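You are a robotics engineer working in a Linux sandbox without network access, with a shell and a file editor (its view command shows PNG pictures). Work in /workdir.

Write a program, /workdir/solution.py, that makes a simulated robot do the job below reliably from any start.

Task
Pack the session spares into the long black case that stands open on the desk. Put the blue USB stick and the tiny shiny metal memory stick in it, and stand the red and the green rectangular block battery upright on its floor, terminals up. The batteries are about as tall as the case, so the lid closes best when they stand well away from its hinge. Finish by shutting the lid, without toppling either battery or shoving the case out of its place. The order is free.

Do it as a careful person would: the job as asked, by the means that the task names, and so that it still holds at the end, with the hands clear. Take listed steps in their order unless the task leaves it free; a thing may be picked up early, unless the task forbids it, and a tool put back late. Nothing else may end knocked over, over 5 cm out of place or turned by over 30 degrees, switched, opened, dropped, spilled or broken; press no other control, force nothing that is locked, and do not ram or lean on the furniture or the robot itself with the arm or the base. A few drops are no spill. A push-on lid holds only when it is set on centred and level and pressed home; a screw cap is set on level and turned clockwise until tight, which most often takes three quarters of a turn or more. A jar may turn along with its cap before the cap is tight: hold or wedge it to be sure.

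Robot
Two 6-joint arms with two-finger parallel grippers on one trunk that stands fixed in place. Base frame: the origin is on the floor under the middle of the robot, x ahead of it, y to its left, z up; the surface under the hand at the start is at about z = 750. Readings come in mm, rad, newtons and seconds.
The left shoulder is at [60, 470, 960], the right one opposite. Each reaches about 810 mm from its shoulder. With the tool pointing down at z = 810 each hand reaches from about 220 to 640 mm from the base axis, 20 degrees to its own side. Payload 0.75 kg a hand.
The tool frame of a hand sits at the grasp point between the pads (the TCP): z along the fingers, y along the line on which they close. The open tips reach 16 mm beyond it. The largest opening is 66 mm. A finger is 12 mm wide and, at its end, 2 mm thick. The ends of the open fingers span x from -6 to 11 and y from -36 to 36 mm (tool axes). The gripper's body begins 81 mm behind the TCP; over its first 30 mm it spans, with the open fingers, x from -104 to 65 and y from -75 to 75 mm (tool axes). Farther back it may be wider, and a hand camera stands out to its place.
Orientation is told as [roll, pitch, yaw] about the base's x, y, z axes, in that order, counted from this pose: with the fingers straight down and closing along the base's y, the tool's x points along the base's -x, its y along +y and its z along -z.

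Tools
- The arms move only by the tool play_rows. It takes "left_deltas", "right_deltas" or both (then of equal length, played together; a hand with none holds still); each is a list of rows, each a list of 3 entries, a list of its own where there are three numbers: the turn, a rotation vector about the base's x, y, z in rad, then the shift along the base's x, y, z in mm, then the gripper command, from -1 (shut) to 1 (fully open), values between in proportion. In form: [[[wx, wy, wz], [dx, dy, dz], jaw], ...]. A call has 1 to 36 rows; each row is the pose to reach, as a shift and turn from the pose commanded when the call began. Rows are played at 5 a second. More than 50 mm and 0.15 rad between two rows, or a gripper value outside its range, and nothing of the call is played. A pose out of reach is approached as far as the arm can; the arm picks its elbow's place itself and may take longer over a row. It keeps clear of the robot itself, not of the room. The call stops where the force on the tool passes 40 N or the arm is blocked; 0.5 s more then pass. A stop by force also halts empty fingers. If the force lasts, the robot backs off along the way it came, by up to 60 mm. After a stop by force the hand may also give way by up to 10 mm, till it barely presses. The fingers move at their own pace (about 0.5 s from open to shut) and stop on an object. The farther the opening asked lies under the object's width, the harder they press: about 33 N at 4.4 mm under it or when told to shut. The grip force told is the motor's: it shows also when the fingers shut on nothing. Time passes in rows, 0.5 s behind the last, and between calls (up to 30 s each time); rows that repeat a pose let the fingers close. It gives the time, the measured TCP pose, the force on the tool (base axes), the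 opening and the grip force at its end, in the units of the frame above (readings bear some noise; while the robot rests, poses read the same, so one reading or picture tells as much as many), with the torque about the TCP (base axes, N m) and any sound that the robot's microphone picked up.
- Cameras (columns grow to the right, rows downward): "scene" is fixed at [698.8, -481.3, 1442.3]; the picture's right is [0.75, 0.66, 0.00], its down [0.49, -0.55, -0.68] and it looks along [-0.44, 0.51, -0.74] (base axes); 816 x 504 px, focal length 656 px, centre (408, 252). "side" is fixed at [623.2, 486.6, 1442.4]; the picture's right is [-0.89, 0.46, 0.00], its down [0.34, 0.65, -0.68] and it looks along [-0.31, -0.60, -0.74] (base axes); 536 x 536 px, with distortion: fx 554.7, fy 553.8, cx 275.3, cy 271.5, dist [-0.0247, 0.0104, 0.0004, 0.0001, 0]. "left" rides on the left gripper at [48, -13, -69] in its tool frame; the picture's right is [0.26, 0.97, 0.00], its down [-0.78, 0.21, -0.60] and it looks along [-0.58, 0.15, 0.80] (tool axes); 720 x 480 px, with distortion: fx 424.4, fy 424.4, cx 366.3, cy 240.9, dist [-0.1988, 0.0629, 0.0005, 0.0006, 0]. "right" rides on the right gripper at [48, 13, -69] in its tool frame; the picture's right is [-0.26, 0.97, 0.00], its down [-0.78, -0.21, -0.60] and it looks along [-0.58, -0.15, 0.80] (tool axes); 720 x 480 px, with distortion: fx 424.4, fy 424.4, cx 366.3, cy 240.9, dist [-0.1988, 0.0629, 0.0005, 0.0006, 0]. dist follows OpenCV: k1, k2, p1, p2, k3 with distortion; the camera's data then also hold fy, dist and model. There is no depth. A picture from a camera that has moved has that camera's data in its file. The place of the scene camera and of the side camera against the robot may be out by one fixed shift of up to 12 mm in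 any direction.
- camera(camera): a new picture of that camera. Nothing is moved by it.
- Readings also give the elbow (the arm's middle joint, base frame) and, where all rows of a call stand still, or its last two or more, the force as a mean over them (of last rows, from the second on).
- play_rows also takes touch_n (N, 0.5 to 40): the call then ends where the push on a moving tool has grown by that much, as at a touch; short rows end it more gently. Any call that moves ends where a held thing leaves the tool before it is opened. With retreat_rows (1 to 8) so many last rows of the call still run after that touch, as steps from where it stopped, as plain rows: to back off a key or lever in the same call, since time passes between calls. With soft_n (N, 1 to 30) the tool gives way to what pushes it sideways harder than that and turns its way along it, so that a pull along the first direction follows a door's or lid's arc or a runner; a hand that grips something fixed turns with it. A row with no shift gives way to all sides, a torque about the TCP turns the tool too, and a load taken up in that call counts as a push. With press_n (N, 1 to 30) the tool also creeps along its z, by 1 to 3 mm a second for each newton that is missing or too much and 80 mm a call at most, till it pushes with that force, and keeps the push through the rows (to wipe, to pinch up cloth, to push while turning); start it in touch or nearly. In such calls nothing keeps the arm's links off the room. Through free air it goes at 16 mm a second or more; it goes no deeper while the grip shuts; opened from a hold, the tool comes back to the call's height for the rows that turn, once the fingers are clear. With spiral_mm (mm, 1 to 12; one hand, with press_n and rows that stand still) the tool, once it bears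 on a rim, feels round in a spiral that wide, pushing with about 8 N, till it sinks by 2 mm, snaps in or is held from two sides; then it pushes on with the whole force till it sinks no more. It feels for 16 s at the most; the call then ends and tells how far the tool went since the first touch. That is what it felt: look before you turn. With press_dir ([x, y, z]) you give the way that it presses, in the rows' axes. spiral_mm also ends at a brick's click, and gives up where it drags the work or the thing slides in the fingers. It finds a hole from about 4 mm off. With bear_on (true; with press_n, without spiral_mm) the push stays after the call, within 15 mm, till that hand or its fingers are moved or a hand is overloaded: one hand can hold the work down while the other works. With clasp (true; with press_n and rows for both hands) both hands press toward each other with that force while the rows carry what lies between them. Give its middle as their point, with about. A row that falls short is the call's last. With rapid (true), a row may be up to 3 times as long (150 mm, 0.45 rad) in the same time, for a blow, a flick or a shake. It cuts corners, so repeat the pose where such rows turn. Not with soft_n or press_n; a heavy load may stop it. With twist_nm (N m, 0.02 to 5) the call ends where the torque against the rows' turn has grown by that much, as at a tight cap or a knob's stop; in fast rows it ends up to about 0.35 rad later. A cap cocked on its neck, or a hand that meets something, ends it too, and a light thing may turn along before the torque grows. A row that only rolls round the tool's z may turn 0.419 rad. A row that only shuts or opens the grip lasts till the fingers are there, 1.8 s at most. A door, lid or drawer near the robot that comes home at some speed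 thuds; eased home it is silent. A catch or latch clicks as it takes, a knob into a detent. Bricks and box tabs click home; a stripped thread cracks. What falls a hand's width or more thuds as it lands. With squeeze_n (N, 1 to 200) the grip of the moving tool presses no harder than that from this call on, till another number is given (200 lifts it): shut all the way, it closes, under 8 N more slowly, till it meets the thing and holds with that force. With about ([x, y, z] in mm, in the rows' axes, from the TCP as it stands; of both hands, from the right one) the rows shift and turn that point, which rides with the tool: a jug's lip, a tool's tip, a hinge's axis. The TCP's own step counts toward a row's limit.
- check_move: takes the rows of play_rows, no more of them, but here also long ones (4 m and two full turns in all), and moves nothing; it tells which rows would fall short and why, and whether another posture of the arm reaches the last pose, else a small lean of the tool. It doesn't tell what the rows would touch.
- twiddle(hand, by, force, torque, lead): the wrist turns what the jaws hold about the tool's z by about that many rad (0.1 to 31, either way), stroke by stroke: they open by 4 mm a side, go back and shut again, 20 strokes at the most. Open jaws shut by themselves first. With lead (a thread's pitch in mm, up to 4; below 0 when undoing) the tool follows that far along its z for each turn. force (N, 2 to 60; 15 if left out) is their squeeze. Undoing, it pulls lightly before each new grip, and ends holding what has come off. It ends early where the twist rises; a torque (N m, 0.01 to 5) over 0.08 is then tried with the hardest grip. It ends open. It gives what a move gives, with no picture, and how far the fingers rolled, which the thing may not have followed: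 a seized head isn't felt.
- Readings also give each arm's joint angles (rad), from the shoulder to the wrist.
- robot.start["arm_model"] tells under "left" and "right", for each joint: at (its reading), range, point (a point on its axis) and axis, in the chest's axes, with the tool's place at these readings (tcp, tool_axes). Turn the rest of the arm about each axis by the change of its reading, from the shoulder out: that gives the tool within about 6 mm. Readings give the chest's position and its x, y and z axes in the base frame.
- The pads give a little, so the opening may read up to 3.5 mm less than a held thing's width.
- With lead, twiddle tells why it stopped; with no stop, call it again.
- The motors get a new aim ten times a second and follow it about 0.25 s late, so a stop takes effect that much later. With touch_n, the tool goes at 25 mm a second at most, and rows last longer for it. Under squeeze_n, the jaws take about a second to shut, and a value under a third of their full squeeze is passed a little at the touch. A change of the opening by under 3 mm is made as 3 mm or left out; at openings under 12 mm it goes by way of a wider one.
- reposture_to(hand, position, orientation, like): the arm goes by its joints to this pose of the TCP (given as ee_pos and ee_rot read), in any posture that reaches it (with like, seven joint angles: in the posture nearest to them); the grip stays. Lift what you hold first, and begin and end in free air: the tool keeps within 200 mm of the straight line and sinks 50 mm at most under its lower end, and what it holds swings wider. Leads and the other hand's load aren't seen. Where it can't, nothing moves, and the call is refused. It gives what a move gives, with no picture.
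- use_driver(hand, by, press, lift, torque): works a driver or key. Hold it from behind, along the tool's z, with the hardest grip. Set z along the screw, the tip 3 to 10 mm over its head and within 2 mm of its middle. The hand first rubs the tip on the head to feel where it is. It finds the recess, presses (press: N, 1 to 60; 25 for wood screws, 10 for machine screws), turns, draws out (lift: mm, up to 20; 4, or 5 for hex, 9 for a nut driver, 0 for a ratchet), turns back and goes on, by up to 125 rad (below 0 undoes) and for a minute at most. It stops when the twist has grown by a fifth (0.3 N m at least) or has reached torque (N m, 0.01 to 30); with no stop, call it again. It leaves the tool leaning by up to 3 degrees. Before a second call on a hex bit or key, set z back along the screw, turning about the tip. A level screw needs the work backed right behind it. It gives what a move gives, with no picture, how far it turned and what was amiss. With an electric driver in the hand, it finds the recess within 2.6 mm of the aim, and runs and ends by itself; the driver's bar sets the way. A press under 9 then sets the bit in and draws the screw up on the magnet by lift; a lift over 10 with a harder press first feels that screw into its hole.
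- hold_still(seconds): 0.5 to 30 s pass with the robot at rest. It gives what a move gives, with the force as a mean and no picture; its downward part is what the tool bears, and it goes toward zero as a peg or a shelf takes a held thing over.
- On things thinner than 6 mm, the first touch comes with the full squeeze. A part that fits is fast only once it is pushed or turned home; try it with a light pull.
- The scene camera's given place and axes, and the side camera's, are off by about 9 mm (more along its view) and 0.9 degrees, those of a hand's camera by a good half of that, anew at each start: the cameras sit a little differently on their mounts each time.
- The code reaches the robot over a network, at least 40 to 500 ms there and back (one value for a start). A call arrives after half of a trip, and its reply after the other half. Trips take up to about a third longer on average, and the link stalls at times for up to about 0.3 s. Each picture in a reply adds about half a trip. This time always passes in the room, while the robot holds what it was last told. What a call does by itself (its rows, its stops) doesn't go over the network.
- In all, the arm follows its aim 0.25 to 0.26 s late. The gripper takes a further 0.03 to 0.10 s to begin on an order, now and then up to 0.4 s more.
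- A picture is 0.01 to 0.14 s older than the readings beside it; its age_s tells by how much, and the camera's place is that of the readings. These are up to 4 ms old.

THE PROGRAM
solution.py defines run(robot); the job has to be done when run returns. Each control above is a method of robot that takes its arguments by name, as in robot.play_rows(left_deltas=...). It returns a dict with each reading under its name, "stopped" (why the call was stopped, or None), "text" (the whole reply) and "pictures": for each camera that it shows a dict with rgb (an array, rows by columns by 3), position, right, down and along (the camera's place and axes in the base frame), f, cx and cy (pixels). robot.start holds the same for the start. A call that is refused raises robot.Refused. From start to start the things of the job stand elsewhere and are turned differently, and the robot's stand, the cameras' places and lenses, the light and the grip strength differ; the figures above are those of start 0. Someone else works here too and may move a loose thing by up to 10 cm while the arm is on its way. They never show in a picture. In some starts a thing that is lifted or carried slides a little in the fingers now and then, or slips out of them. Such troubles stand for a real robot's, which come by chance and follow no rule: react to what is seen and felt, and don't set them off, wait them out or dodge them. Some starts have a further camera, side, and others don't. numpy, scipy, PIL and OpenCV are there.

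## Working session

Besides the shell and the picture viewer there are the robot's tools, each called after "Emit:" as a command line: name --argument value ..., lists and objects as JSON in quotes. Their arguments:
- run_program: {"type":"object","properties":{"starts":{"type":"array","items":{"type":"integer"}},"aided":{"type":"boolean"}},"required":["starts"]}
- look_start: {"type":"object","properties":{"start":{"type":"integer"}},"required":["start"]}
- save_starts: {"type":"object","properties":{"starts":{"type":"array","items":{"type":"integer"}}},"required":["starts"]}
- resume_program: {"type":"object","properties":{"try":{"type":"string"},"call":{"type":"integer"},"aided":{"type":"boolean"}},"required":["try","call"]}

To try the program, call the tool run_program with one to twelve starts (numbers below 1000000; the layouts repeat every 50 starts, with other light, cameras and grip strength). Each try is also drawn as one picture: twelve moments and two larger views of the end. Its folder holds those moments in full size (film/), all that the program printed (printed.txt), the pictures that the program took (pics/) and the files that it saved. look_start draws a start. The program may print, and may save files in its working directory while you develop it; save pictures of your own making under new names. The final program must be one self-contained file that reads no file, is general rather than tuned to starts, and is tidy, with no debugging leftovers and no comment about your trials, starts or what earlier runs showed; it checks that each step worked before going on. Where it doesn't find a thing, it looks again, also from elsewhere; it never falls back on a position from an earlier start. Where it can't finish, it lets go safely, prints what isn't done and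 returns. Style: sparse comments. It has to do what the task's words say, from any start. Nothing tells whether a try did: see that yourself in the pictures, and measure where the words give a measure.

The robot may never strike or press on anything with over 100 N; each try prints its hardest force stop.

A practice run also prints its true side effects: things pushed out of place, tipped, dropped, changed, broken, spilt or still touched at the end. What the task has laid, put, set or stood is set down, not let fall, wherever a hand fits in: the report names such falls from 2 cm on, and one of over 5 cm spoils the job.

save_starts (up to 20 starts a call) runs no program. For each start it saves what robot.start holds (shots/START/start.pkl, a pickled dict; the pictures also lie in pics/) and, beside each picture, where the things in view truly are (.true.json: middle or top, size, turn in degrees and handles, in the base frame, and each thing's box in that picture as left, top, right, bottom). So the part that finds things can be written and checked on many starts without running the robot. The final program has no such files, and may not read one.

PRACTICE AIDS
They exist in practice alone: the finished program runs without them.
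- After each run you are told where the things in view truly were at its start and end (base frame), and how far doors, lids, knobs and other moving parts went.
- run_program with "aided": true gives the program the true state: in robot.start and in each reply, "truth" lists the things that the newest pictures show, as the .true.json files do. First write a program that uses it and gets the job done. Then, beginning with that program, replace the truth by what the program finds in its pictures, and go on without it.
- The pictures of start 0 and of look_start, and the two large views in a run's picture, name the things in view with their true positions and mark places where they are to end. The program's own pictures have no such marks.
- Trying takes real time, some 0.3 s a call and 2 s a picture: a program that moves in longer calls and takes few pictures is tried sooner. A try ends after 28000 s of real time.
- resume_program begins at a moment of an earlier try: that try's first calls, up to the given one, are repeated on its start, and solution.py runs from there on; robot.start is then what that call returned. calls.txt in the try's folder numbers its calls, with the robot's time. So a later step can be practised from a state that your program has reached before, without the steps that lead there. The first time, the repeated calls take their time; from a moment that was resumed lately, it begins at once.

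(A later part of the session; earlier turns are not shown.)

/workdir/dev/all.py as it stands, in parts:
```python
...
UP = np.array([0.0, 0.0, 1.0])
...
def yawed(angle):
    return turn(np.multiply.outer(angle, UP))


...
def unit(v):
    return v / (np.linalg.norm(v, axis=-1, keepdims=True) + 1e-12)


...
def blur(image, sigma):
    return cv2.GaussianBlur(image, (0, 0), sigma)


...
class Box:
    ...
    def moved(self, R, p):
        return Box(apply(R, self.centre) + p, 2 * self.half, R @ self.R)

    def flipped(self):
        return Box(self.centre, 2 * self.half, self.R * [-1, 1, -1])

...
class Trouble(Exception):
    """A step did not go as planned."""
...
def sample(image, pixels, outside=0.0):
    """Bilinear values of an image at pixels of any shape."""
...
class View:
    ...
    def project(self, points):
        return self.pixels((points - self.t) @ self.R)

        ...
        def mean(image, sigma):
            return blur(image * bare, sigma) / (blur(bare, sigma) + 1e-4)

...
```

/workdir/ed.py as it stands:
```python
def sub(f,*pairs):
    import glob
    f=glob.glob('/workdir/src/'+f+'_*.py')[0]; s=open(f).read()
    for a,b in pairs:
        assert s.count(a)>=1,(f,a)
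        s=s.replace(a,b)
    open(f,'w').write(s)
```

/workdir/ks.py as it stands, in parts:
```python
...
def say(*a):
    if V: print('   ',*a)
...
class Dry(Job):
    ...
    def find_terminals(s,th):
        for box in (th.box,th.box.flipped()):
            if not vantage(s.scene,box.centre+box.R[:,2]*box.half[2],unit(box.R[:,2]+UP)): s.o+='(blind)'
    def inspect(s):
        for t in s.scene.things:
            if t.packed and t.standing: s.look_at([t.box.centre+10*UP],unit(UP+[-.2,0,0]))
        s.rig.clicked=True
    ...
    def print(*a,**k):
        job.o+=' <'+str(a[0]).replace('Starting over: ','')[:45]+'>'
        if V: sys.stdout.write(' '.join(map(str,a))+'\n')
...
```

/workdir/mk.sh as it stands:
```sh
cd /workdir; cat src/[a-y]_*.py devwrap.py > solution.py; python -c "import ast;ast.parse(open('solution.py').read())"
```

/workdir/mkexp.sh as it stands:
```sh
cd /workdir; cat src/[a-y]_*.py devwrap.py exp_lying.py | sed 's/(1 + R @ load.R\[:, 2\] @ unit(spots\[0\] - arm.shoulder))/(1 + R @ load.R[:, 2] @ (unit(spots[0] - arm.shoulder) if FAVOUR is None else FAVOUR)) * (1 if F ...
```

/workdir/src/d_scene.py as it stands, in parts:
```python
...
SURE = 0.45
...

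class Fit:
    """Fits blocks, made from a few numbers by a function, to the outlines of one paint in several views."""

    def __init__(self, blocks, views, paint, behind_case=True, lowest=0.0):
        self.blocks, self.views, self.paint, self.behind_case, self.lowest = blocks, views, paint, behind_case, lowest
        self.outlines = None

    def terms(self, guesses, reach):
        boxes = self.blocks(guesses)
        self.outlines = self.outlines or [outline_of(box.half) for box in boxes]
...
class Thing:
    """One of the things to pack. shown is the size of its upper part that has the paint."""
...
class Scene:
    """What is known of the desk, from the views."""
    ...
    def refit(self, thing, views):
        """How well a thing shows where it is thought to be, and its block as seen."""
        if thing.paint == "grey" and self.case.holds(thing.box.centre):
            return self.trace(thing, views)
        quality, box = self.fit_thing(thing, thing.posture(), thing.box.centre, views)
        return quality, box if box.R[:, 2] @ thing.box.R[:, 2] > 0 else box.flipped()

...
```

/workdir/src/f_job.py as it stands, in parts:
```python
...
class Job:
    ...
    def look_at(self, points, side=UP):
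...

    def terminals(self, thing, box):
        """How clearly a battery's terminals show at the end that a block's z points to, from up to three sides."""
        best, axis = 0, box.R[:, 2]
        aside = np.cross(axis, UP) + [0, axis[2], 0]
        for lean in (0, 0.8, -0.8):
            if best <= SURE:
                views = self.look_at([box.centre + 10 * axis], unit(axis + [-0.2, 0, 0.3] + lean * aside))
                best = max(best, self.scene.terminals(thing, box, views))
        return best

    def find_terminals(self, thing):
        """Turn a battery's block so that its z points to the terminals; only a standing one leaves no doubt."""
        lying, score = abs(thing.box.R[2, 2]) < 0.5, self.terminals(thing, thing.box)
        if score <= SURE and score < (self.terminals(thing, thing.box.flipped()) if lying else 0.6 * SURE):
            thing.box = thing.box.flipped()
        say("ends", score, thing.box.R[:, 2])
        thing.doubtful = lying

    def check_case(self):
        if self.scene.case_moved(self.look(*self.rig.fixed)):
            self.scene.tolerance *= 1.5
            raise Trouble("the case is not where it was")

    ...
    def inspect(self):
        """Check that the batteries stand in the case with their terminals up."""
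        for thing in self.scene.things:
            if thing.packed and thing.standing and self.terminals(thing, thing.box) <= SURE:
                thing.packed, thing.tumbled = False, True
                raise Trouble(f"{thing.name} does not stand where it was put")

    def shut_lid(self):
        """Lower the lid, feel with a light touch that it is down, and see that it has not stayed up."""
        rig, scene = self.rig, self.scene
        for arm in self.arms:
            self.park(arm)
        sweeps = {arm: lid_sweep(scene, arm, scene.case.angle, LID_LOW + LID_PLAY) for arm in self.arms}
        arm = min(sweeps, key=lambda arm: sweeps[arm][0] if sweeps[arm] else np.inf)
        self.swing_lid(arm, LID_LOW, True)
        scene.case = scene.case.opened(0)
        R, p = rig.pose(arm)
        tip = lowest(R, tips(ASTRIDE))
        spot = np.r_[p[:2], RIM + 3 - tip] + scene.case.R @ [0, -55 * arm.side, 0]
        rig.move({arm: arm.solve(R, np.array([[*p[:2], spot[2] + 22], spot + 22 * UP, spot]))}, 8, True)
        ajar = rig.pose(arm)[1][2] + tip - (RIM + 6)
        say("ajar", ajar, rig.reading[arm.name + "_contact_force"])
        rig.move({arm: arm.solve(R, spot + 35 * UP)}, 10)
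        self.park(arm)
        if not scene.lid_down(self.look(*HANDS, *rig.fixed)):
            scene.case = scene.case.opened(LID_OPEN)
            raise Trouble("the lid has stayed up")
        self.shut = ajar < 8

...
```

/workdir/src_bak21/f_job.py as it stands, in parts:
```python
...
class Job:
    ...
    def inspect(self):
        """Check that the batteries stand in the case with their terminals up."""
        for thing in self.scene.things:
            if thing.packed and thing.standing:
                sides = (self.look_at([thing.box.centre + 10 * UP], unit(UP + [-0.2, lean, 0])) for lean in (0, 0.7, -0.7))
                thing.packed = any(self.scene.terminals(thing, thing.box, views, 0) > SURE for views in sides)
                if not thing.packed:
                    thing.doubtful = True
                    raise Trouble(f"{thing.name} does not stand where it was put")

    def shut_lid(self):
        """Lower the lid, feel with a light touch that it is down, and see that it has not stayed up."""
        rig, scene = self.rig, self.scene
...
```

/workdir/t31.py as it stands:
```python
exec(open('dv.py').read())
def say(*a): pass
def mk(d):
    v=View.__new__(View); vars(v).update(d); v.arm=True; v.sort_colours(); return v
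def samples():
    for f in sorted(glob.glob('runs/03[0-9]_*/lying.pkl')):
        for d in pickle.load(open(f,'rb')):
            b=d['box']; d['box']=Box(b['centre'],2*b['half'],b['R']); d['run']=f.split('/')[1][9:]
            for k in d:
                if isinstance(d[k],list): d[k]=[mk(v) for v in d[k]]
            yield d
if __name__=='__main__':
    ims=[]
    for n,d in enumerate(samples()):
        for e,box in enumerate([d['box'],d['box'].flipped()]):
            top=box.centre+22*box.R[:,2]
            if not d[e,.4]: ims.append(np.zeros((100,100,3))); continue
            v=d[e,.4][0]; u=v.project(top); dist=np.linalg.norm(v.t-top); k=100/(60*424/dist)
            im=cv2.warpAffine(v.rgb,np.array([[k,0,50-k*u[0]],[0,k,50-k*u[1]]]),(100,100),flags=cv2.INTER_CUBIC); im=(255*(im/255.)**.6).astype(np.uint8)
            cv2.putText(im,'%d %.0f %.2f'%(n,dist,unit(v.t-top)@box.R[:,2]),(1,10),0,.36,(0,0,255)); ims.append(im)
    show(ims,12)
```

```bash
cd /workdir; cat > t33.py <<'EOF'
exec(open('t31.py').read().split("if __name__")[0])
def rough(view,box,sig=0.8,reach=5):
    grid=np.insert(np.mgrid[-20:20.1:.5,-16:16.1:.5].transpose(1,2,0),2,22,2)@box.R.T+box.centre
    px=view.project(grid); top=box.centre+22*box.R[:,2]
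    if unit(view.t-top)@box.R[:,2]<.45 or sample(view.clear,px).mean()<.8: return np.nan
    face=np.log(sample(blur(view.rgb.astype(np.float32),0.9),px)+12)
    e=np.abs(blur(face,2*sig)-blur(face,4*sig)).max(-1)
    m=cv2.blur(e,(19,37)); r=2*reach
    return 100*m[40-r:41+r,32-r:33+r].min()
for n,d in enumerate(samples()):
    th=Thing('b','red' if 'red' in d['name'] else 'green',[26,18,48],0); B=[d['box'],d['box'].flipped()]
    print(n,d['run'],d['k'],*['| '+' '.join('%4.1f %4.1f;'%tuple(rough(d[e,up][0],B[e],*a) if d[e,up] else np.nan for e in (0,1)) for up in (.4,1.1)) for a in ((.8,5),(.5,4))],
      *['%.2f'%Scene.terminals(None,th,B[e],d[e,.4]) for e in (0,1)])
EOF
python t33.py
```

```text
0 183 1 |  7.1  nan;  6.7  nan; |  5.3  nan;  4.5  nan; 0.56 0.00
1 183 1 | 12.3  1.2; 10.9  nan; |  8.1  0.8;  7.4  nan; 0.78 0.13
2 160 1 |  nan  2.2;  nan  2.6; |  nan  1.7;  nan  1.8; 0.00 0.10
3 160 1 |  nan  1.2;  nan  1.4; |  nan  0.8;  nan  0.8; 0.00 0.14
4 160 1 |  5.1  2.1;  3.8  2.0; |  3.6  1.5;  2.9  1.5; 0.92 0.03
5 160 1 |  4.8  2.1;  5.4  2.4; |  3.6  1.8;  3.8  1.7; 0.92 0.16
6 160 1 |  7.3  1.9;  nan  2.2; |  5.0  1.6;  nan  1.5; 0.70 0.07
7 176 1 |  6.0  1.4;  nan  1.7; |  5.1  1.0;  nan  1.2; 0.86 0.10
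8 176 1 |  9.5  1.3;  nan  1.6; |  6.5  1.0;  nan  1.1; 0.05 0.08
9 178 2 |  9.5  1.3;  9.1  1.3; |  6.1  1.0;  5.9  0.9; 0.97 0.02
10 178 1 | 10.6  0.9;  8.4  1.2; |  6.2  0.5;  4.7  0.6; 0.21 0.14
11 178 1 |  7.4  1.5;  6.6  1.8; |  4.9  0.9;  4.2  1.2; 0.41 0.03
12 178 1 |  7.7  1.3;  7.5  1.4; |  4.8  0.7;  4.4  0.6; 0.20 0.04
13 178 1 |  6.5  1.3;  5.1  1.4; |  4.4  1.0;  3.3  1.1; 0.56 0.10
14 178 1 | 12.7  1.0; 12.3  nan; |  7.5  0.5;  7.6  nan; 0.20 0.31
15 184 1 |  6.2  1.8;  nan  1.9; |  4.9  1.3;  nan  1.1; 0.77 0.15
16 184 1 |  5.7  2.2;  5.1  2.0; |  4.5  1.4;  3.7  1.5; 0.94 0.25
17 184 1 |  5.1  1.8;  3.6  1.9; |  4.2  1.3;  2.7  1.4; 0.92 0.15
18 184 1 |  8.7  1.1;  nan  1.6; |  5.0  0.7;  nan  0.9; 0.72 0.24
19 184 1 |  5.6  1.7;  nan  1.9; |  4.3  1.4;  nan  1.2; 0.70 0.05
20 184 2 |  9.4  1.0;  9.6  1.0; |  6.2  0.6;  6.2  0.6; 0.80 0.15
```

```bash
cd /workdir; cat > t34.py <<'EOF'
exec(open('t33.py').read().split("for n,d in enumerate")[0])
S=list(samples()); rng=np.random.default_rng(0)
for err in (0,3,5,7):
  for reach in (4,5,6,7):
    v=[[],[]]
    for d in S:
      for k in range(6):
        b=d['box'].moved(np.eye(3),err*yawed(k+.3)[0])
        for e,B in enumerate([b,b.flipped()]):
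            if d[e,.4]: v[e].append(rough(d[e,.4][0],B,.8,reach))
    v=np.array(v); print(err,reach,np.nanpercentile(v[0],[0,5,50]),np.nanpercentile(v[1],[50,95,100]),np.mean(np.nan_to_num(v[0],nan=3.3)>np.nan_to_num(v[1],nan=3.3)).round(2))
EOF
python t34.py
```

```text
0 4 [5.1  5.21 7.28] [1.38 2.15 2.16] 1.0
0 5 [4.82 5.   7.26] [1.38 2.15 2.16] 1.0
0 6 [4.71 4.84 7.14] [1.38 2.15 2.16] 1.0
0 7 [4.51 4.69 6.6 ] [1.38 2.15 2.16] 1.0
3 4 [4.7  4.91 7.32] [1.42 2.29 5.43] 0.99
3 5 [4.63 4.82 6.98] [1.41 2.25 3.74] 1.0
3 6 [3.98 4.67 6.43] [1.39 2.25 2.55] 1.0
3 7 [3.11 4.49 5.92] [1.39 2.21 2.34] 1.0
5 4 [3.09 4.72 7.16] [1.53 4.14 6.79] 0.98
5 5 [2.76 4.59 6.66] [1.46 3.2  5.09] 0.99
5 6 [2.47 4.37 6.09] [1.45 2.43 3.78] 1.0
5 7 [1.97 3.76 5.57] [1.45 2.25 2.72] 1.0
7 4 [1.95 4.45 6.59] [2.03 5.7  8.61] 0.94
7 5 [1.56 4.04 5.91] [1.77 4.48 7.59] 0.98
7 6 [1.4  3.27 5.37] [1.56 3.44 5.5 ] 0.97
7 7 [1.38 2.4  4.78] [1.5  2.63 3.68] 0.99
```

```bash
cd /workdir; cat > /tmp/e.py <<'EOF'
from ed import sub
s=open('/workdir/src/f_job.py').read()
a=s.index("    def terminals(self, thing, box):"); b=s.index("    def check_case")
s=s[:a]+'''    def find_terminals(self, thing):
        """Look at the ends of a battery, and turn its block so that its z points to the terminals."""
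        ends, scores = [thing.box, thing.box.flipped()], []
        for box in ends:
            axis = box.R[:, 2]
            views = self.look_at([box.centre + 22 * axis] if axis[2] > -0.5 else [], unit(axis + 0.4 * UP))
            scores.append(min((roughness(view, box) for view in views), default=1))
        say("ends", scores)
        # the ends of one that lies are seen at a slant, so it is checked again once it stands
        thing.box, thing.doubtful = ends[np.argmax(scores)], abs(axis[2]) < 0.5

'''+s[b:]
a=s.index("            if thing.packed and thing.standing and self.terminals("); b=s.index("    def shut_lid")
s=s[:a]+'''            if thing.packed and thing.standing:
                top = thing.box.centre + 10 * UP
                sides = (self.look_at([top], unit(UP + [-0.2, lean, 0])) for lean in (0, 0.7, -0.7))
                thing.packed = any(self.scene.terminals(thing, thing.box, views) > SURE for views in sides)
                if not thing.packed:
                    thing.tumbled = True
                    raise Trouble(f"{thing.name} does not stand where it was put")

'''+s[b:]
open('/workdir/src/f_job.py','w').write(s)
sub('d',('''class Fit:
''','''def roughness(view, box):
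    """How uneven the end of a battery is that its z points to: over 1 with terminals, under 1 without, 1 if unseen."""
    points = np.insert(np.mgrid[-40:41, -32:33].transpose(1, 2, 0) / 2, 2, 22, 2) @ box.R.T + box.centre
    pixels = view.project(points)
    if unit(view.t - points[40, 32]) @ box.R[:, 2] < 0.45 or sample(view.clear, pixels).mean() < 0.8:
        return 1
    face = np.log(sample(blur(view.rgb.astype(np.float32), 0.9), pixels) + 12)
    return cv2.blur(np.abs(blur(face, 1.6) - blur(face, 3.2)).max(-1), (19, 37))[28:-28, 20:-20].min() / 0.031


class Fit:
'''))
EOF
PYTHONPATH=/workdir python /tmp/e.py; awk 'length>120' src/*.py | grep -v 'say('; sed -i "s/            if not vantage(s.scene,box.centre+box.R\[:,2\]\*box.half\[2\],unit(box.R\[:,2\]+UP))/            if not vantage(s.scene,box.centre+box.R[:,2]*box.half[2],unit(box.R[:,2]+.4*UP))/; s/    def inspect(s):/        th.doubtful=False\n    def inspect(s):/" ks.py; sh mkexp.sh
```

```text
(no output)
```

Emit:
run_program --starts '[182,156,169]' --aided true

```text
start 182: the program ran to its end; ended at 663 s after 294 calls; force stops 0; side effects: none; picture: runs/033_start182/film.png
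truly, at the start (base frame, mm): usb stick middle [526.0, -270.0, 754.0], turned 97.0 degrees; microphone case inside top [480.0, 0.0, 755.0], turned -90.0 degrees; memory stick middle [624.0, -172.0, 752.0], turned 74.0 degrees; block battery middle [419.0, 152.0, 774.0], turned 4.0 degrees; block battery middle [550.0, 241.0, 774.0], turned 20.0 degrees; microphone case lid middle [555.0, 0.0, 848.0], turned to 115.0 degrees (shut 0.0, open 115.0); microphone case middle [480.0, 0.0, 776.0], turned -90.0 degrees; percussion shaker middle [715.0, 185.0, 805.0], turned -90.0 degrees; touch stylus middle [690.0, 49.0, 754.0], turned -85.0 degrees
truly, at the end (base frame, mm): microphone case lid middle [478.0, -1.0, 806.0], turned to 1.1 degrees (shut 0.0, open 115.0); microfibre cloth middle [570.0, -549.0, 753.0], its own corners [[405.0, -380.0, 753.0], [403.0, -703.0, 754.0], [726.0, -711.0, 753.0], [728.0, -388.0, 755.0]], 100% lying open; cassette middle [705.0, 290.0, 755.0], turned -96.0 degrees
truly, parts that move: microphone case lid turns from 0 (shut) to 115 (open) degrees: 115 at the start, 1.1 to 115 on the way, 1.1 at the end; tape play key slides from 0 (shut) to 4 (open) mm: -0 at the start, -0 to -0 on the way, -0 at the end; tape stop key slides from 0 (shut) to 4 (open) mm: -0 at the start, -0 to -0 on the way, -0 at the end; tape rewind key slides from 0 (shut) to 4 (open) mm: -0 at the start, -0 to -0 on the way, -0 at the end

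start 156: the program ran to its end; ended at 317 s after 134 calls; force stops 0; side effects: none; picture: runs/033_start156/film.png
truly, at the start (base frame, mm): usb stick middle [452.0, -206.0, 754.0], turned 27.0 degrees; microphone case inside top [380.0, 0.0, 755.0], turned -90.0 degrees; memory stick middle [416.0, -329.0, 752.0], turned 60.0 degrees; block battery middle [417.0, 145.0, 774.0], turned 59.0 degrees; block battery middle [551.0, 89.0, 774.0], turned 100.0 degrees; microphone case lid middle [455.0, 0.0, 848.0], turned to 115.0 degrees (shut 0.0, open 115.0); microphone case middle [380.0, 0.0, 776.0], turned -90.0 degrees; percussion shaker middle [615.0, 185.0, 805.0], turned -90.0 degrees; touch stylus middle [590.0, 49.0, 754.0], turned -85.0 degrees; cassette middle [605.0, 290.0, 755.0], turned -96.0 degrees; screen cleaning pad middle [685.0, 70.0, 764.0], turned -98.0 degrees
truly, at the end (base frame, mm): microphone case lid middle [379.0, 3.0, 806.0], turned to 1.2 degrees (shut 0.0, open 115.0); microfibre cloth middle [470.0, -549.0, 753.0], its own corners [[305.0, -380.0, 753.0], [303.0, -703.0, 754.0], [626.0, -711.0, 753.0], [628.0, -388.0, 755.0]], 100% lying open; cassette middle [605.0, 290.0, 755.0], turned -96.0 degrees; cassette middle [620.0, 420.0, 755.0], turned -86.0 degrees; mug middle [625.0, 570.0, 797.0], turned 50.0 degrees; percussion shaker middle [615.0, 185.0, 805.0], turned -90.0 degrees; microphone case middle [381.0, 3.0, 776.0], turned -90.0 degrees; tape stop key middle [722.0, 376.0, 795.0], slid to -0.0 (shut 0.0, open 4.0); tape play key middle [722.0, 420.0, 795.0], slid to -0.0 (shut 0.0, open 4.0); rechargeable battery middle [700.0, 300.0, 761.0], turned 0.0 degrees; green patch lead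 middle [699.0, -266.0, 771.0]
truly, parts that move: microphone case lid turns from 0 (shut) to 115 (open) degrees: 115 at the start, 1.1 to 115 on the way, 1.2 at the end; tape stop key slides from 0 (shut) to 4 (open) mm: -0 at the start, -0 to -0 on the way, -0 at the end; tape play key slides from 0 (shut) to 4 (open) mm: -0 at the start, -0 to -0 on the way, -0 at the end

start 169: the program ran to its end; ended at 802 s after 336 calls; force stops 0; side effects: none; picture: runs/033_start169/film.png
truly, at the start (base frame, mm): usb stick middle [377.0, -220.0, 754.0], turned -36.0 degrees; microphone case inside top [430.0, 0.0, 755.0], turned -90.0 degrees; memory stick middle [594.0, -279.0, 752.0], turned 125.0 degrees; block battery middle [408.0, 206.0, 774.0], turned -163.0 degrees; block battery middle [557.0, 164.0, 774.0], turned 47.0 degrees; microphone case lid middle [505.0, 0.0, 848.0], turned to 115.0 degrees (shut 0.0, open 115.0); microphone case middle [430.0, 0.0, 776.0], turned -90.0 degrees; percussion shaker middle [665.0, 185.0, 805.0], turned -90.0 degrees; touch stylus middle [640.0, 49.0, 754.0], turned -85.0 degrees; cassette middle [655.0, 290.0, 755.0], turned -96.0 degrees; screen cleaning pad middle [735.0, 70.0, 764.0], turned -98.0 degrees; rechargeable battery middle [750.0, 239.0, 761.0], turned 0.0 degrees; rechargeable battery middle [750.0, 268.0, 761.0], turned 0.0 degrees; cassette middle [670.0, 420.0, 755.0], turned -86.0 degrees
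truly, at the end (base frame, mm): microphone case lid middle [427.0, 2.0, 806.0], turned to 1.2 degrees (shut 0.0, open 115.0); microfibre cloth middle [520.0, -549.0, 753.0], its own corners [[355.0, -380.0, 753.0], [353.0, -703.0, 754.0], [676.0, -711.0, 753.0], [678.0, -388.0, 755.0]], 100% lying open; cassette middle [655.0, 290.0, 755.0], turned -96.0 degrees; cassette middle [670.0, 420.0, 755.0], turned -86.0 degrees; percussion shaker middle [665.0, 185.0, 805.0], turned -90.0 degrees; mug middle [675.0, 570.0, 797.0], turned 50.0 degrees; microphone case middle [429.0, 2.0, 776.0], turned -90.0 degrees
truly, parts that move: microphone case lid turns from 0 (shut) to 115 (open) degrees: 115 at the start, 1.1 to 115 on the way, 1.2 at the end; top grey drawer unit drawer slides from 0 (shut) to 455 (open) mm: 0 at the start, 0 to 0 on the way, 0 at the end; tape rewind key slides from 0 (shut) to 4 (open) mm: -0 at the start, -0 to -0 on the way, -0 at the end; tape play key slides from 0 (shut) to 4 (open) mm: -0 at the start, -0 to -0 on the way, -0 at the end; tape stop key slides from 0 (shut) to 4 (open) mm: -0 at the start, -0 to -0 on the way, -0 at the end
Starting over: stopped in row 9 (left hand): the held thing left the tool; the commanded pose is now the measured one
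Starting over: the green battery is out of reach
```

```bash
cd /workdir; grep -h "NOPLAN\|SAMPLE\|Trouble:\|Error\|ends\|TROUBLE" runs/033_*/out.txt | cut -c1-80; grep -v "watch\|T usb\|T memo\|shows\|find the [rUm]\|case\|terminals" runs/033_start169/out.txt | cut -c1-130 | awk '/left the tool/{p=1} p' | grep -v "true-est \[" | head -36
```

```text
 17  18s NOPLAN
 17  18s NOPLAN
 41  96s ends (0.39 2.25)
 41  96s SAMPLE the red battery 2 [ 0.2 -1.  -0. ] right
 41  96s NOPLAN
 63 156s ends (2.35 0.27)
 63 156s SAMPLE the green battery 1 [ 1.  -0.2  0. ] right
 87 208s ends (1.80 0.80)
 87 208s SAMPLE the green battery 1 [-0.1 -1.   0. ] right
158 361s ends (0.40 2.25)
177 416s ends (1.86 0.35)
198 474s ends (1.62 0.53)
210 509s TROUBLE stopped in row 9 (left hand): the held thing left the tool; the
235 560s ends (0.46 1.39)
253 614s ends (0.97 1)
256 629s TROUBLE the green battery is out of reach
276 668s ends (1.77 1)
298 712s ends (1.84 1)
 43  96s ends (1.43 0.51)
 43  96s SAMPLE the red battery 1 [ 0.2 -1.   0. ] right
 68 145s ends (1 0.31)
 68 145s SAMPLE the red battery 1 [ 0.9 -0.3  0. ] right
 89 198s ends (2.05 0.34)
 89 198s SAMPLE the green battery 1 [ 0.5 -0.9  0. ] right
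<run_path>.Trouble: stopped in row 11 (left hand): the held thing left the tool;
167 360s ends (2.21 0.39)
188 408s ends (1.98 1)
213 461s ends (1 0.35)
234 517s ends (2.18 1)
253 572s ends (1.75 1)
210 509s   !! stopped in row 9 (left hand): the held thing left the tool; the commanded pose is now the measured one None
210 509s TROUBLE stopped in row 9 (left hand): the held thing left the tool; the commanded pose is now the measured one
229 537s find the green battery ((0.90 [389.  239.2 759. ]) (0.89 [389.2 239.  759. ]))
231 547s find the green battery ((0.91 [388.8 239.2 759. ]) (0.91 [388.8 239.2 759. ]))
235 560s ends (0.46 1.39)
236 564s choose the green battery True 1.00 ()
236 564s choose the green battery True 0.40 ()
236 564s choose the green battery False 1.00 ((2.43 2.01 left False))
238 578s confirm the green battery 0.86 0.50
241 582s confirm the green battery 0.89 0.56
243 586s at grasp [-0.5  1.  -0.7] 1.74 42.00
244 588s gap 25.60 26.00
247 600s down [ 2.7 -0.5  0.7] (-6.10 1.30 7.30) 0.41 25.40
248 603s put [-20.  229.8 774. ]
253 614s ends (0.97 1)
254 618s choose the green battery True 1.00 ()
254 618s choose the green battery True 0.40 ()
254 618s choose the green battery False 1.00 ()
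254 618s choose the green battery False 0.40 ()
254 618s choose the green battery False 1.00 ((13.06 11.18 left False) (15.06 11.18 left True))
256 629s confirm the green battery 0.79 7.43
256 629s TROUBLE the green battery is out of reach
274 658s find the green battery ((0.74 [412.5 225.  774. ]) (0.23 [422.8 224.8 763. ]))
276 668s ends (1.77 1)
277 672s choose the green battery True 1.00 ((1.79 0.49 left False))
279 676s confirm the green battery 0.95 0.50
282 679s confirm the green battery 0.87 0.00
284 683s at grasp [-0.   0.4 -0.9] 0.31 34.00
285 686s      T block [-18. 221. 774.] -4.00 0 true-est 
285 686s gap 16.60 18.00
292 698s down [ 3.2 -1.6  2.7] (-6.90 8.80 12.00) 1.26 16.40
293 700s put [-14.   30.1 779. ]
298 712s ends (1.84 1)
299 716s choose the red battery True 1.00 ((2.64 0.29 left False))
301 721s confirm the red battery 0.82 0.00
304 727s confirm the red battery 0.79 0.75
```

```bash
cd /workdir; cat > /tmp/e.py <<'EOF'
s=open('/workdir/src/f_job.py').read()
a=s.index("        ends, scores = [thing.box, thing.box.flipped()], []"); b=s.index("    def check_case")
s=s[:a]+'''        ends = []
        for thing.box in (thing.box, thing.box.flipped()):
            axis, score = thing.box.R[:, 2], 1
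            for view in self.look_at([thing.box.centre + 22 * axis] if axis[2] > -0.5 else [], unit(axis + 0.4 * UP)):
                quality, box = self.scene.refit(thing, [view])
                thing.box = box if quality > SURE else thing.box
                score = roughness(view, thing.box)
            ends.append((score, thing.box))
        say("ends", [end[0] for end in ends])
        thing.box = max(ends, key=lambda end: end[0])[1]
        # the ends of one that lies are seen at a slant, so it is checked again once it stands
        thing.doubtful = abs(axis[2]) < 0.5

'''+s[b:]
open('/workdir/src/f_job.py','w').write(s)
EOF
python /tmp/e.py; awk 'length>120' src/*.py | grep -v 'say('; sh mk.sh
```

```text
(no output)
```

Emit:
run_program --starts '[125,137,138,139,200,201,202,203,204,205,206,207]'

```text
start 125: the program ran to its end; ended at 402 s after 148 calls; force stops 0; side effects: none; picture: runs/034_start125/film.png
truly, at the start (base frame, mm): usb stick middle [545.0, -266.0, 754.0], turned -129.0 degrees; microphone case inside top [430.0, 0.0, 755.0], turned -90.0 degrees; memory stick middle [391.0, -145.0, 752.0], turned 145.0 degrees; block battery middle [411.0, 192.0, 774.0], turned 21.0 degrees; block battery middle [586.0, 113.0, 774.0], turned 26.0 degrees; microphone case lid middle [505.0, 0.0, 848.0], turned to 115.0 degrees (shut 0.0, open 115.0); microphone case middle [430.0, 0.0, 776.0], turned -90.0 degrees; left control key middle [438.0, -928.0, 758.0], slid to -0.0 (shut 0.0, open 2.0); function key middle [438.0, -951.0, 758.0], slid to -0.0 (shut 0.0, open 2.0); caps lock key middle [475.0, -931.0, 759.0], slid to -0.0 (shut 0.0, open 2.0); tab key middle [494.0, -929.0, 760.0], slid to -0.0 (shut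 0.0, open 2.0); accent key middle [512.0, -925.0, 761.0], slid to -0.0 (shut 0.0, open 2.0); left alt key middle [437.0, -975.0, 758.0], slid to -0.0 (shut 0.0, open 2.0); microfibre cloth middle [520.0, -549.0, 753.0], its own corners [[355.0, -380.0, 753.0], [353.0, -703.0, 754.0], [676.0, -711.0, 753.0], [678.0, -388.0, 755.0]], 100% lying open; percussion shaker middle [665.0, 185.0, 805.0], turned -90.0 degrees; one key middle [512.0, -943.0, 761.0], slid to -0.0 (shut 0.0, open 2.0)
truly, at the end (base frame, mm): microphone case lid middle [429.0, 2.0, 806.0], turned to 1.2 degrees (shut 0.0, open 115.0); microfibre cloth middle [520.0, -549.0, 753.0], its own corners [[355.0, -380.0, 753.0], [353.0, -703.0, 754.0], [676.0, -711.0, 753.0], [678.0, -388.0, 755.0]], 100% lying open; cassette middle [655.0, 290.0, 755.0], turned -96.0 degrees; cassette middle [670.0, 420.0, 755.0], turned -86.0 degrees; mug middle [675.0, 570.0, 797.0], turned 50.0 degrees; percussion shaker middle [665.0, 185.0, 805.0], turned -90.0 degrees; microphone case middle [431.0, 2.0, 776.0], turned -89.0 degrees
truly, parts that move: microphone case lid turns from 0 (shut) to 115 (open) degrees: 115 at the start, 1.1 to 115 on the way, 1.2 at the end; left control key slides from 0 (shut) to 2 (open) mm: -0 at the start, -0 to -0 on the way, -0 at the end; function key slides from 0 (shut) to 2 (open) mm: -0 at the start, -0 to -0 on the way, -0 at the end; caps lock key slides from 0 (shut) to 2 (open) mm: -0 at the start, -0 to -0 on the way, -0 at the end; tab key slides from 0 (shut) to 2 (open) mm: -0 at the start, -0 to -0 on the way, -0 at the end; accent key slides from 0 (shut) to 2 (open) mm: -0 at the start, -0 to -0 on the way, -0 at the end; left alt key slides from 0 (shut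) to 2 (open) mm: -0 at the start, -0 to -0 on the way, -0 at the end; one key slides from 0 (shut) to 2 (open) mm: -0 at the start, -0 to -0 on the way, -0 at the end
Starting over: the USB stick is not where it was

start 137: the program ran to its end; ended at 251 s after 115 calls; force stops 0; side effects: none; picture: runs/034_start137/film.png
truly, at the start (base frame, mm): usb stick middle [458.0, -278.0, 754.0], turned -130.0 degrees; microphone case inside top [430.0, 0.0, 755.0], turned -90.0 degrees; memory stick middle [521.0, -255.0, 752.0], turned 76.0 degrees; block battery middle [383.0, 212.0, 774.0], turned -2.0 degrees; block battery middle [533.0, 222.0, 774.0], turned -132.0 degrees; microphone case lid middle [505.0, 0.0, 848.0], turned to 115.0 degrees (shut 0.0, open 115.0); microphone case middle [430.0, 0.0, 776.0], turned -90.0 degrees; yellow patch lead middle [730.0, -164.0, 769.0]
truly, at the end (base frame, mm): microphone case lid middle [428.0, 0.0, 806.0], turned to 1.1 degrees (shut 0.0, open 115.0); microfibre cloth middle [521.0, -549.0, 753.0], its own corners [[355.0, -379.0, 753.0], [353.0, -703.0, 754.0], [676.0, -711.0, 753.0], [678.0, -388.0, 755.0]], 100% lying open; cassette middle [655.0, 290.0, 755.0], turned -96.0 degrees; cassette middle [670.0, 420.0, 755.0], turned -86.0 degrees; percussion shaker middle [665.0, 185.0, 805.0], turned -90.0 degrees; mug middle [675.0, 570.0, 797.0], turned 50.0 degrees; microphone case middle [430.0, 0.0, 776.0], turned -90.0 degrees
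truly, parts that move: microphone case lid turns from 0 (shut) to 115 (open) degrees: 115 at the start, 1 to 115 on the way, 1.1 at the end

start 138: the program ran to its end; ended at 319 s after 147 calls; force stops 0; side effects: none; picture: runs/034_start138/film.png
truly, at the start (base frame, mm): usb stick middle [487.0, -222.0, 754.0], turned 146.0 degrees; microphone case inside top [480.0, 0.0, 755.0], turned -90.0 degrees; memory stick middle [602.0, -123.0, 752.0], turned -86.0 degrees; block battery middle [507.0, 238.0, 774.0], turned 151.0 degrees; block battery middle [551.0, 140.0, 774.0], turned 3.0 degrees; microphone case lid middle [555.0, 0.0, 848.0], turned to 115.0 degrees (shut 0.0, open 115.0); microphone case middle [480.0, 0.0, 776.0], turned -90.0 degrees
truly, at the end (base frame, mm): microphone case lid middle [478.0, 0.0, 806.0], turned to 1.1 degrees (shut 0.0, open 115.0); microfibre cloth middle [571.0, -549.0, 753.0], its own corners [[405.0, -379.0, 753.0], [403.0, -703.0, 754.0], [726.0, -711.0, 753.0], [728.0, -388.0, 755.0]], 100% lying open
truly, parts that move: microphone case lid turns from 0 (shut) to 115 (open) degrees: 115 at the start, 1 to 115 on the way, 1.1 at the end
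Starting over: there is no room for the green battery

start 139: the program ran to its end; ended at 397 s after 164 calls; force stops 0; side effects: none; picture: runs/034_start139/film.png
truly, at the start (base frame, mm): usb stick middle [500.0, -316.0, 754.0], turned 60.0 degrees; microphone case inside top [430.0, 0.0, 755.0], turned -90.0 degrees; memory stick middle [456.0, -157.0, 752.0], turned -9.0 degrees; block battery middle [466.0, 160.0, 774.0], turned 61.0 degrees; block battery middle [488.0, 217.0, 774.0], turned -171.0 degrees; microphone case lid middle [505.0, 0.0, 848.0], turned to 115.0 degrees (shut 0.0, open 115.0); microphone case middle [430.0, 0.0, 776.0], turned -90.0 degrees
truly, at the end (base frame, mm): microphone case lid middle [427.0, -1.0, 806.0], turned to 1.1 degrees (shut 0.0, open 115.0); microfibre cloth middle [520.0, -549.0, 753.0], its own corners [[355.0, -380.0, 753.0], [353.0, -703.0, 754.0], [676.0, -711.0, 753.0], [678.0, -388.0, 755.0]], 100% lying open; cassette middle [655.0, 290.0, 755.0], turned -96.0 degrees; cassette middle [670.0, 420.0, 755.0], turned -86.0 degrees; percussion shaker middle [665.0, 185.0, 805.0], turned -90.0 degrees; mug middle [675.0, 570.0, 797.0], turned 50.0 degrees; microphone case middle [429.0, -1.0, 776.0], turned -90.0 degrees
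truly, parts that move: microphone case lid turns from 0 (shut) to 115 (open) degrees: 115 at the start, 1 to 115 on the way, 1.1 at the end; tape stop key slides from 0 (shut) to 4 (open) mm: -0 at the start, -0 to -0 on the way, -0 at the end
Starting over: the green battery is not where it was
Starting over: stopped in row 10 (left hand): the held thing left the tool; the commanded pose is now the measured one

start 200: the program ran to its end; ended at 295 s after 142 calls; force stops 0; side effects: none; picture: runs/034_start200/film.png
truly, at the start (base frame, mm): usb stick middle [512.0, -162.0, 754.0], turned 153.0 degrees; microphone case inside top [430.0, 0.0, 755.0], turned -90.0 degrees; memory stick middle [412.0, -280.0, 752.0], turned 99.0 degrees; block battery middle [455.0, 146.0, 774.0], turned 19.0 degrees; block battery middle [533.0, 240.0, 774.0], turned -134.0 degrees; microphone case lid middle [505.0, 0.0, 848.0], turned to 115.0 degrees (shut 0.0, open 115.0); microphone case middle [430.0, 0.0, 776.0], turned -90.0 degrees; percussion shaker middle [665.0, 185.0, 805.0], turned -90.0 degrees; touch stylus middle [640.0, 49.0, 754.0], turned -85.0 degrees
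truly, at the end (base frame, mm): microphone case lid middle [428.0, -1.0, 806.0], turned to 1.1 degrees (shut 0.0, open 115.0); microfibre cloth middle [520.0, -549.0, 753.0], its own corners [[355.0, -380.0, 753.0], [353.0, -703.0, 754.0], [676.0, -711.0, 753.0], [678.0, -388.0, 755.0]], 100% lying open; cassette middle [655.0, 290.0, 755.0], turned -96.0 degrees; cassette middle [670.0, 420.0, 755.0], turned -86.0 degrees; mug middle [675.0, 570.0, 797.0], turned 50.0 degrees; percussion shaker middle [665.0, 185.0, 805.0], turned -90.0 degrees; microphone case middle [430.0, -1.0, 776.0], turned -90.0 degrees
truly, parts that move: microphone case lid turns from 0 (shut) to 115 (open) degrees: 115 at the start, 1 to 115 on the way, 1.1 at the end; tape stop key slides from 0 (shut) to 4 (open) mm: -0 at the start, -0 to -0 on the way, -0 at the end
Starting over: the memory stick is not where it was

start 201: the program ran to its end; ended at 336 s after 146 calls; force stops 0; side effects: none; picture: runs/034_start201/film.png
truly, at the start (base frame, mm): usb stick middle [443.0, -202.0, 754.0], turned -78.0 degrees; microphone case inside top [480.0, 0.0, 755.0], turned -90.0 degrees; memory stick middle [587.0, -253.0, 752.0], turned 20.0 degrees; block battery middle [414.0, 247.0, 774.0], turned -137.0 degrees; block battery middle [615.0, 158.0, 774.0], turned -10.0 degrees; microphone case lid middle [555.0, 0.0, 848.0], turned to 115.0 degrees (shut 0.0, open 115.0); microphone case middle [480.0, 0.0, 776.0], turned -90.0 degrees
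truly, at the end (base frame, mm): microphone case lid middle [479.0, 1.0, 806.0], turned to 1.1 degrees (shut 0.0, open 115.0); microfibre cloth middle [571.0, -549.0, 753.0], its own corners [[405.0, -379.0, 753.0], [403.0, -703.0, 754.0], [726.0, -711.0, 753.0], [728.0, -388.0, 755.0]], 100% lying open; cassette middle [705.0, 290.0, 755.0], turned -96.0 degrees
truly, parts that move: microphone case lid turns from 0 (shut) to 115 (open) degrees: 115 at the start, 1.1 to 115 on the way, 1.1 at the end
Starting over: the USB stick is not where it was

start 202: the program ran to its end; ended at 475 s after 188 calls; force stops 0; side effects: none; picture: runs/034_start202/film.png
truly, at the start (base frame, mm): usb stick middle [403.0, -369.0, 754.0], turned 1.0 degrees; microphone case inside top [430.0, -50.0, 755.0], turned -90.0 degrees; memory stick middle [525.0, -114.0, 752.0], turned -121.0 degrees; block battery middle [463.0, 119.0, 774.0], turned 111.0 degrees; block battery middle [590.0, 90.0, 774.0], turned 30.0 degrees; microphone case lid middle [505.0, -50.0, 848.0], turned to 115.0 degrees (shut 0.0, open 115.0); microphone case middle [430.0, -50.0, 776.0], turned -90.0 degrees; yellow patch lead middle [730.0, -214.0, 769.0]; touch stylus middle [640.0, 0.0, 754.0], turned -85.0 degrees; red patch lead middle [738.0, -137.0, 769.0]; green patch lead middle [749.0, -316.0, 771.0]
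truly, at the end (base frame, mm): microphone case lid middle [430.0, -51.0, 806.0], turned to 1.2 degrees (shut 0.0, open 115.0); microfibre cloth middle [521.0, -599.0, 753.0], its own corners [[355.0, -429.0, 753.0], [353.0, -753.0, 754.0], [676.0, -761.0, 753.0], [678.0, -438.0, 755.0]], 100% lying open; microphone case middle [432.0, -51.0, 776.0], turned -90.0 degrees; cassette middle [670.0, 370.0, 755.0], turned -86.0 degrees; mug middle [675.0, 520.0, 797.0], turned 50.0 degrees; cassette middle [655.0, 240.0, 755.0], turned -96.0 degrees
truly, parts that move: microphone case lid turns from 0 (shut) to 115 (open) degrees: 115 at the start, 1 to 115 on the way, 1.2 at the end; tape stop key slides from 0 (shut) to 4 (open) mm: -0 at the start, -0 to -0 on the way, -0 at the end
Starting over: there is no room for the green battery

start 203: the program ran to its end; ended at 288 s after 113 calls; force stops 0; side effects: none; picture: runs/034_start203/film.png
truly, at the start (base frame, mm): usb stick middle [473.0, -170.0, 754.0], turned 60.0 degrees; microphone case inside top [430.0, 0.0, 755.0], turned -90.0 degrees; memory stick middle [460.0, -312.0, 752.0], turned -115.0 degrees; block battery middle [372.0, 228.0, 774.0], turned 94.0 degrees; block battery middle [565.0, 188.0, 774.0], turned 3.0 degrees; microphone case lid middle [505.0, 0.0, 848.0], turned to 115.0 degrees (shut 0.0, open 115.0); microphone case middle [430.0, 0.0, 776.0], turned -90.0 degrees; percussion shaker middle [665.0, 185.0, 805.0], turned -90.0 degrees; touch stylus middle [640.0, 50.0, 754.0], turned -85.0 degrees; cassette middle [655.0, 290.0, 755.0], turned -96.0 degrees
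truly, at the end (base frame, mm): microphone case lid middle [428.0, 0.0, 806.0], turned to 1.1 degrees (shut 0.0, open 115.0); microfibre cloth middle [521.0, -549.0, 753.0], its own corners [[355.0, -379.0, 753.0], [353.0, -703.0, 754.0], [676.0, -711.0, 753.0], [678.0, -388.0, 755.0]], 100% lying open; cassette middle [655.0, 290.0, 755.0], turned -96.0 degrees; cassette middle [670.0, 420.0, 755.0], turned -86.0 degrees; mug middle [675.0, 570.0, 797.0], turned 50.0 degrees; percussion shaker middle [665.0, 185.0, 805.0], turned -90.0 degrees; microphone case middle [430.0, 0.0, 776.0], turned -90.0 degrees
truly, parts that move: microphone case lid turns from 0 (shut) to 115 (open) degrees: 115 at the start, 1 to 115 on the way, 1.1 at the end

start 204: the program ran to its end; ended at 297 s after 126 calls; force stops 0; side effects: none; picture: runs/034_start204/film.png
truly, at the start (base frame, mm): usb stick middle [404.0, -160.0, 754.0], turned 173.0 degrees; microphone case inside top [380.0, 0.0, 755.0], turned -90.0 degrees; memory stick middle [458.0, -223.0, 752.0], turned -5.0 degrees; block battery middle [386.0, 167.0, 774.0], turned -138.0 degrees; block battery middle [472.0, 136.0, 774.0], turned 62.0 degrees; microphone case lid middle [455.0, 0.0, 848.0], turned to 115.0 degrees (shut 0.0, open 115.0); microphone case middle [380.0, 0.0, 776.0], turned -90.0 degrees; percussion shaker middle [615.0, 185.0, 805.0], turned -90.0 degrees; touch stylus middle [590.0, 49.0, 754.0], turned -85.0 degrees; cassette middle [605.0, 290.0, 755.0], turned -96.0 degrees
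truly, at the end (base frame, mm): microphone case lid middle [380.0, 3.0, 806.0], turned to 1.1 degrees (shut 0.0, open 115.0); microfibre cloth middle [470.0, -549.0, 753.0], its own corners [[305.0, -380.0, 753.0], [303.0, -703.0, 754.0], [626.0, -711.0, 753.0], [628.0, -388.0, 755.0]], 100% lying open; cassette middle [605.0, 290.0, 755.0], turned -96.0 degrees; cassette middle [620.0, 420.0, 755.0], turned -86.0 degrees; mug middle [625.0, 570.0, 797.0], turned 50.0 degrees; percussion shaker middle [615.0, 185.0, 805.0], turned -90.0 degrees; microphone case middle [382.0, 3.0, 776.0], turned -89.0 degrees; green patch lead middle [699.0, -266.0, 771.0]; lid middle [630.0, 690.0, 960.0], turned -90.0 degrees; tape stop key middle [722.0, 376.0, 795.0], slid to -0.0 (shut 0.0, open 4.0); tape play key middle [722.0, 420.0, 795.0], slid to -0.0 (shut 0.0, open 4.0); rechargeable battery middle [700.0, 300.0, 761.0], turned 0.0 degrees; tape rewind key middle [722.0, 464.0, 795.0], slid to -0.0 (shut 0.0, open 4.0)
truly, parts that move: microphone case lid turns from 0 (shut) to 115 (open) degrees: 115 at the start, 1 to 115 on the way, 1.1 at the end; tape stop key slides from 0 (shut) to 4 (open) mm: -0 at the start, -0 to -0 on the way, -0 at the end; tape play key slides from 0 (shut) to 4 (open) mm: -0 at the start, -0 to -0 on the way, -0 at the end; tape rewind key slides from 0 (shut) to 4 (open) mm: -0 at the start, -0 to -0 on the way, -0 at the end

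start 205: the program ran to its end; ended at 253 s after 113 calls; force stops 0; side effects: none; picture: runs/034_start205/film.png
truly, at the start (base frame, mm): usb stick middle [410.0, -332.0, 754.0], turned 130.0 degrees; microphone case inside top [380.0, 0.0, 755.0], turned -90.0 degrees; memory stick middle [499.0, -284.0, 752.0], turned -99.0 degrees; block battery middle [342.0, 163.0, 774.0], turned 143.0 degrees; block battery middle [435.0, 150.0, 774.0], turned 96.0 degrees; microphone case lid middle [455.0, 0.0, 848.0], turned to 115.0 degrees (shut 0.0, open 115.0); microphone case middle [380.0, 0.0, 776.0], turned -90.0 degrees; percussion shaker middle [615.0, 185.0, 805.0], turned -90.0 degrees; touch stylus middle [590.0, 50.0, 754.0], turned -85.0 degrees; cassette middle [605.0, 290.0, 755.0], turned -96.0 degrees; screen cleaning pad middle [685.0, 70.0, 764.0], turned -98.0 degrees
truly, at the end (base frame, mm): microphone case lid middle [379.0, -3.0, 806.0], turned to 1.1 degrees (shut 0.0, open 115.0); microfibre cloth middle [471.0, -549.0, 753.0], its own corners [[305.0, -379.0, 753.0], [303.0, -703.0, 754.0], [626.0, -711.0, 753.0], [628.0, -388.0, 755.0]], 100% lying open; cassette middle [605.0, 290.0, 755.0], turned -96.0 degrees; cassette middle [620.0, 420.0, 755.0], turned -86.0 degrees; percussion shaker middle [615.0, 185.0, 805.0], turned -90.0 degrees; mug middle [625.0, 570.0, 797.0], turned 50.0 degrees; microphone case middle [381.0, -3.0, 776.0], turned -90.0 degrees; tape stop key middle [722.0, 376.0, 795.0], slid to -0.0 (shut 0.0, open 4.0); green patch lead middle [699.0, -266.0, 771.0]; rechargeable battery middle [700.0, 301.0, 761.0], turned 0.0 degrees; tape play key middle [722.0, 420.0, 795.0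], slid to -0.0 (shut 0.0, open 4.0); headphone lead middle [724.0, -352.0, 786.0]
truly, parts that move: microphone case lid turns from 0 (shut) to 115 (open) degrees: 115 at the start, 1 to 115 on the way, 1.1 at the end; tape stop key slides from 0 (shut) to 4 (open) mm: -0 at the start, -0 to -0 on the way, -0 at the end; tape play key slides from 0 (shut) to 4 (open) mm: -0 at the start, -0 to -0 on the way, -0 at the end

start 206: the program ran to its end; ended at 314 s after 134 calls; force stops 0; side effects: none; picture: runs/034_start206/film.png
truly, at the start (base frame, mm): usb stick middle [452.0, -206.0, 754.0], turned 27.0 degrees; microphone case inside top [380.0, 0.0, 755.0], turned -90.0 degrees; memory stick middle [416.0, -329.0, 752.0], turned 60.0 degrees; block battery middle [417.0, 145.0, 774.0], turned 59.0 degrees; block battery middle [551.0, 89.0, 774.0], turned 100.0 degrees; microphone case lid middle [455.0, 0.0, 848.0], turned to 115.0 degrees (shut 0.0, open 115.0); microphone case middle [380.0, 0.0, 776.0], turned -90.0 degrees; percussion shaker middle [615.0, 185.0, 805.0], turned -90.0 degrees; yellow patch lead middle [680.0, -164.0, 769.0]; touch stylus middle [590.0, 49.0, 754.0], turned -85.0 degrees; red patch lead middle [688.0, -87.0, 769.0]; green patch lead middle [699.0, -266.0, 771.0]; cassette middle [605.0, 290.0, 755.0], turned -96.0 degrees; headphone lead middle [724.0, -352.0, 786.0]; screen cleaning pad middle [685.0, 70.0, 764.0], turned -98.0 degrees
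truly, at the end (base frame, mm): microphone case lid middle [379.0, 3.0, 806.0], turned to 1.2 degrees (shut 0.0, open 115.0); microfibre cloth middle [470.0, -549.0, 753.0], its own corners [[305.0, -380.0, 753.0], [303.0, -703.0, 754.0], [626.0, -711.0, 753.0], [628.0, -388.0, 755.0]], 100% lying open; cassette middle [605.0, 290.0, 755.0], turned -96.0 degrees; cassette middle [620.0, 420.0, 755.0], turned -86.0 degrees; mug middle [625.0, 570.0, 797.0], turned 50.0 degrees; percussion shaker middle [615.0, 185.0, 805.0], turned -90.0 degrees; microphone case middle [381.0, 3.0, 776.0], turned -89.0 degrees; green patch lead middle [699.0, -266.0, 771.0]; tape stop key middle [722.0, 376.0, 795.0], slid to -0.0 (shut 0.0, open 4.0)
truly, parts that move: microphone case lid turns from 0 (shut) to 115 (open) degrees: 115 at the start, 1.2 to 115 on the way, 1.2 at the end; tape stop key slides from 0 (shut) to 4 (open) mm: -0 at the start, -0 to -0 on the way, -0 at the end

start 207: the program ran to its end; ended at 300 s after 124 calls; force stops 0; side effects: none; picture: runs/034_start207/film.png
truly, at the start (base frame, mm): usb stick middle [324.0, -273.0, 754.0], turned -46.0 degrees; microphone case inside top [380.0, 0.0, 755.0], turned -90.0 degrees; memory stick middle [431.0, -213.0, 752.0], turned 50.0 degrees; block battery middle [318.0, 142.0, 774.0], turned -99.0 degrees; block battery middle [524.0, 94.0, 774.0], turned -133.0 degrees; microphone case lid middle [455.0, 0.0, 848.0], turned to 115.0 degrees (shut 0.0, open 115.0); microphone case middle [380.0, 0.0, 776.0], turned -90.0 degrees; percussion shaker middle [615.0, 185.0, 805.0], turned -90.0 degrees; touch stylus middle [590.0, 49.0, 754.0], turned -85.0 degrees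; cassette middle [605.0, 290.0, 755.0], turned -96.0 degrees; screen cleaning pad middle [685.0, 70.0, 764.0], turned -98.0 degrees; rechargeable battery middle [700.0, 239.0, 761.0], turned 0.0 degrees
truly, at the end (base frame, mm): microphone case lid middle [379.0, 1.0, 806.0], turned to 1.3 degrees (shut 0.0, open 115.0); microfibre cloth middle [470.0, -549.0, 753.0], its own corners [[305.0, -380.0, 753.0], [303.0, -703.0, 754.0], [626.0, -711.0, 753.0], [628.0, -388.0, 755.0]], 100% lying open; cassette middle [605.0, 290.0, 755.0], turned -96.0 degrees; cassette middle [620.0, 420.0, 755.0], turned -86.0 degrees; percussion shaker middle [615.0, 185.0, 805.0], turned -90.0 degrees; mug middle [625.0, 570.0, 797.0], turned 50.0 degrees; microphone case middle [381.0, 1.0, 776.0], turned -89.0 degrees; green patch lead middle [699.0, -266.0, 771.0]; headphone lead middle [724.0, -352.0, 786.0]; rechargeable battery middle [700.0, 300.0, 761.0], turned 0.0 degrees; tape play key middle [722.0, 420.0, 795.0], slid to -0.0 (shut 0.0, open 4.0); rechargeable battery middle [700.0, 268.0, 761.0], turned 0.0 degrees; tape rewind key middle [722.0, 464.0, 795.0], slid to -0.0 (shut 0.0, open 4.0); battery tray middle [700.0, 270.0, 758.0], turned -90.0 degrees
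truly, parts that move: microphone case lid turns from 0 (shut) to 115 (open) degrees: 115 at the start, 1.1 to 115 on the way, 1.3 at the end; tape play key slides from 0 (shut) to 4 (open) mm: -0 at the start, -0 to -0 on the way, -0 at the end; tape rewind key slides from 0 (shut) to 4 (open) mm: -0 at the start, -0 to -0 on the way, -0 at the end
```

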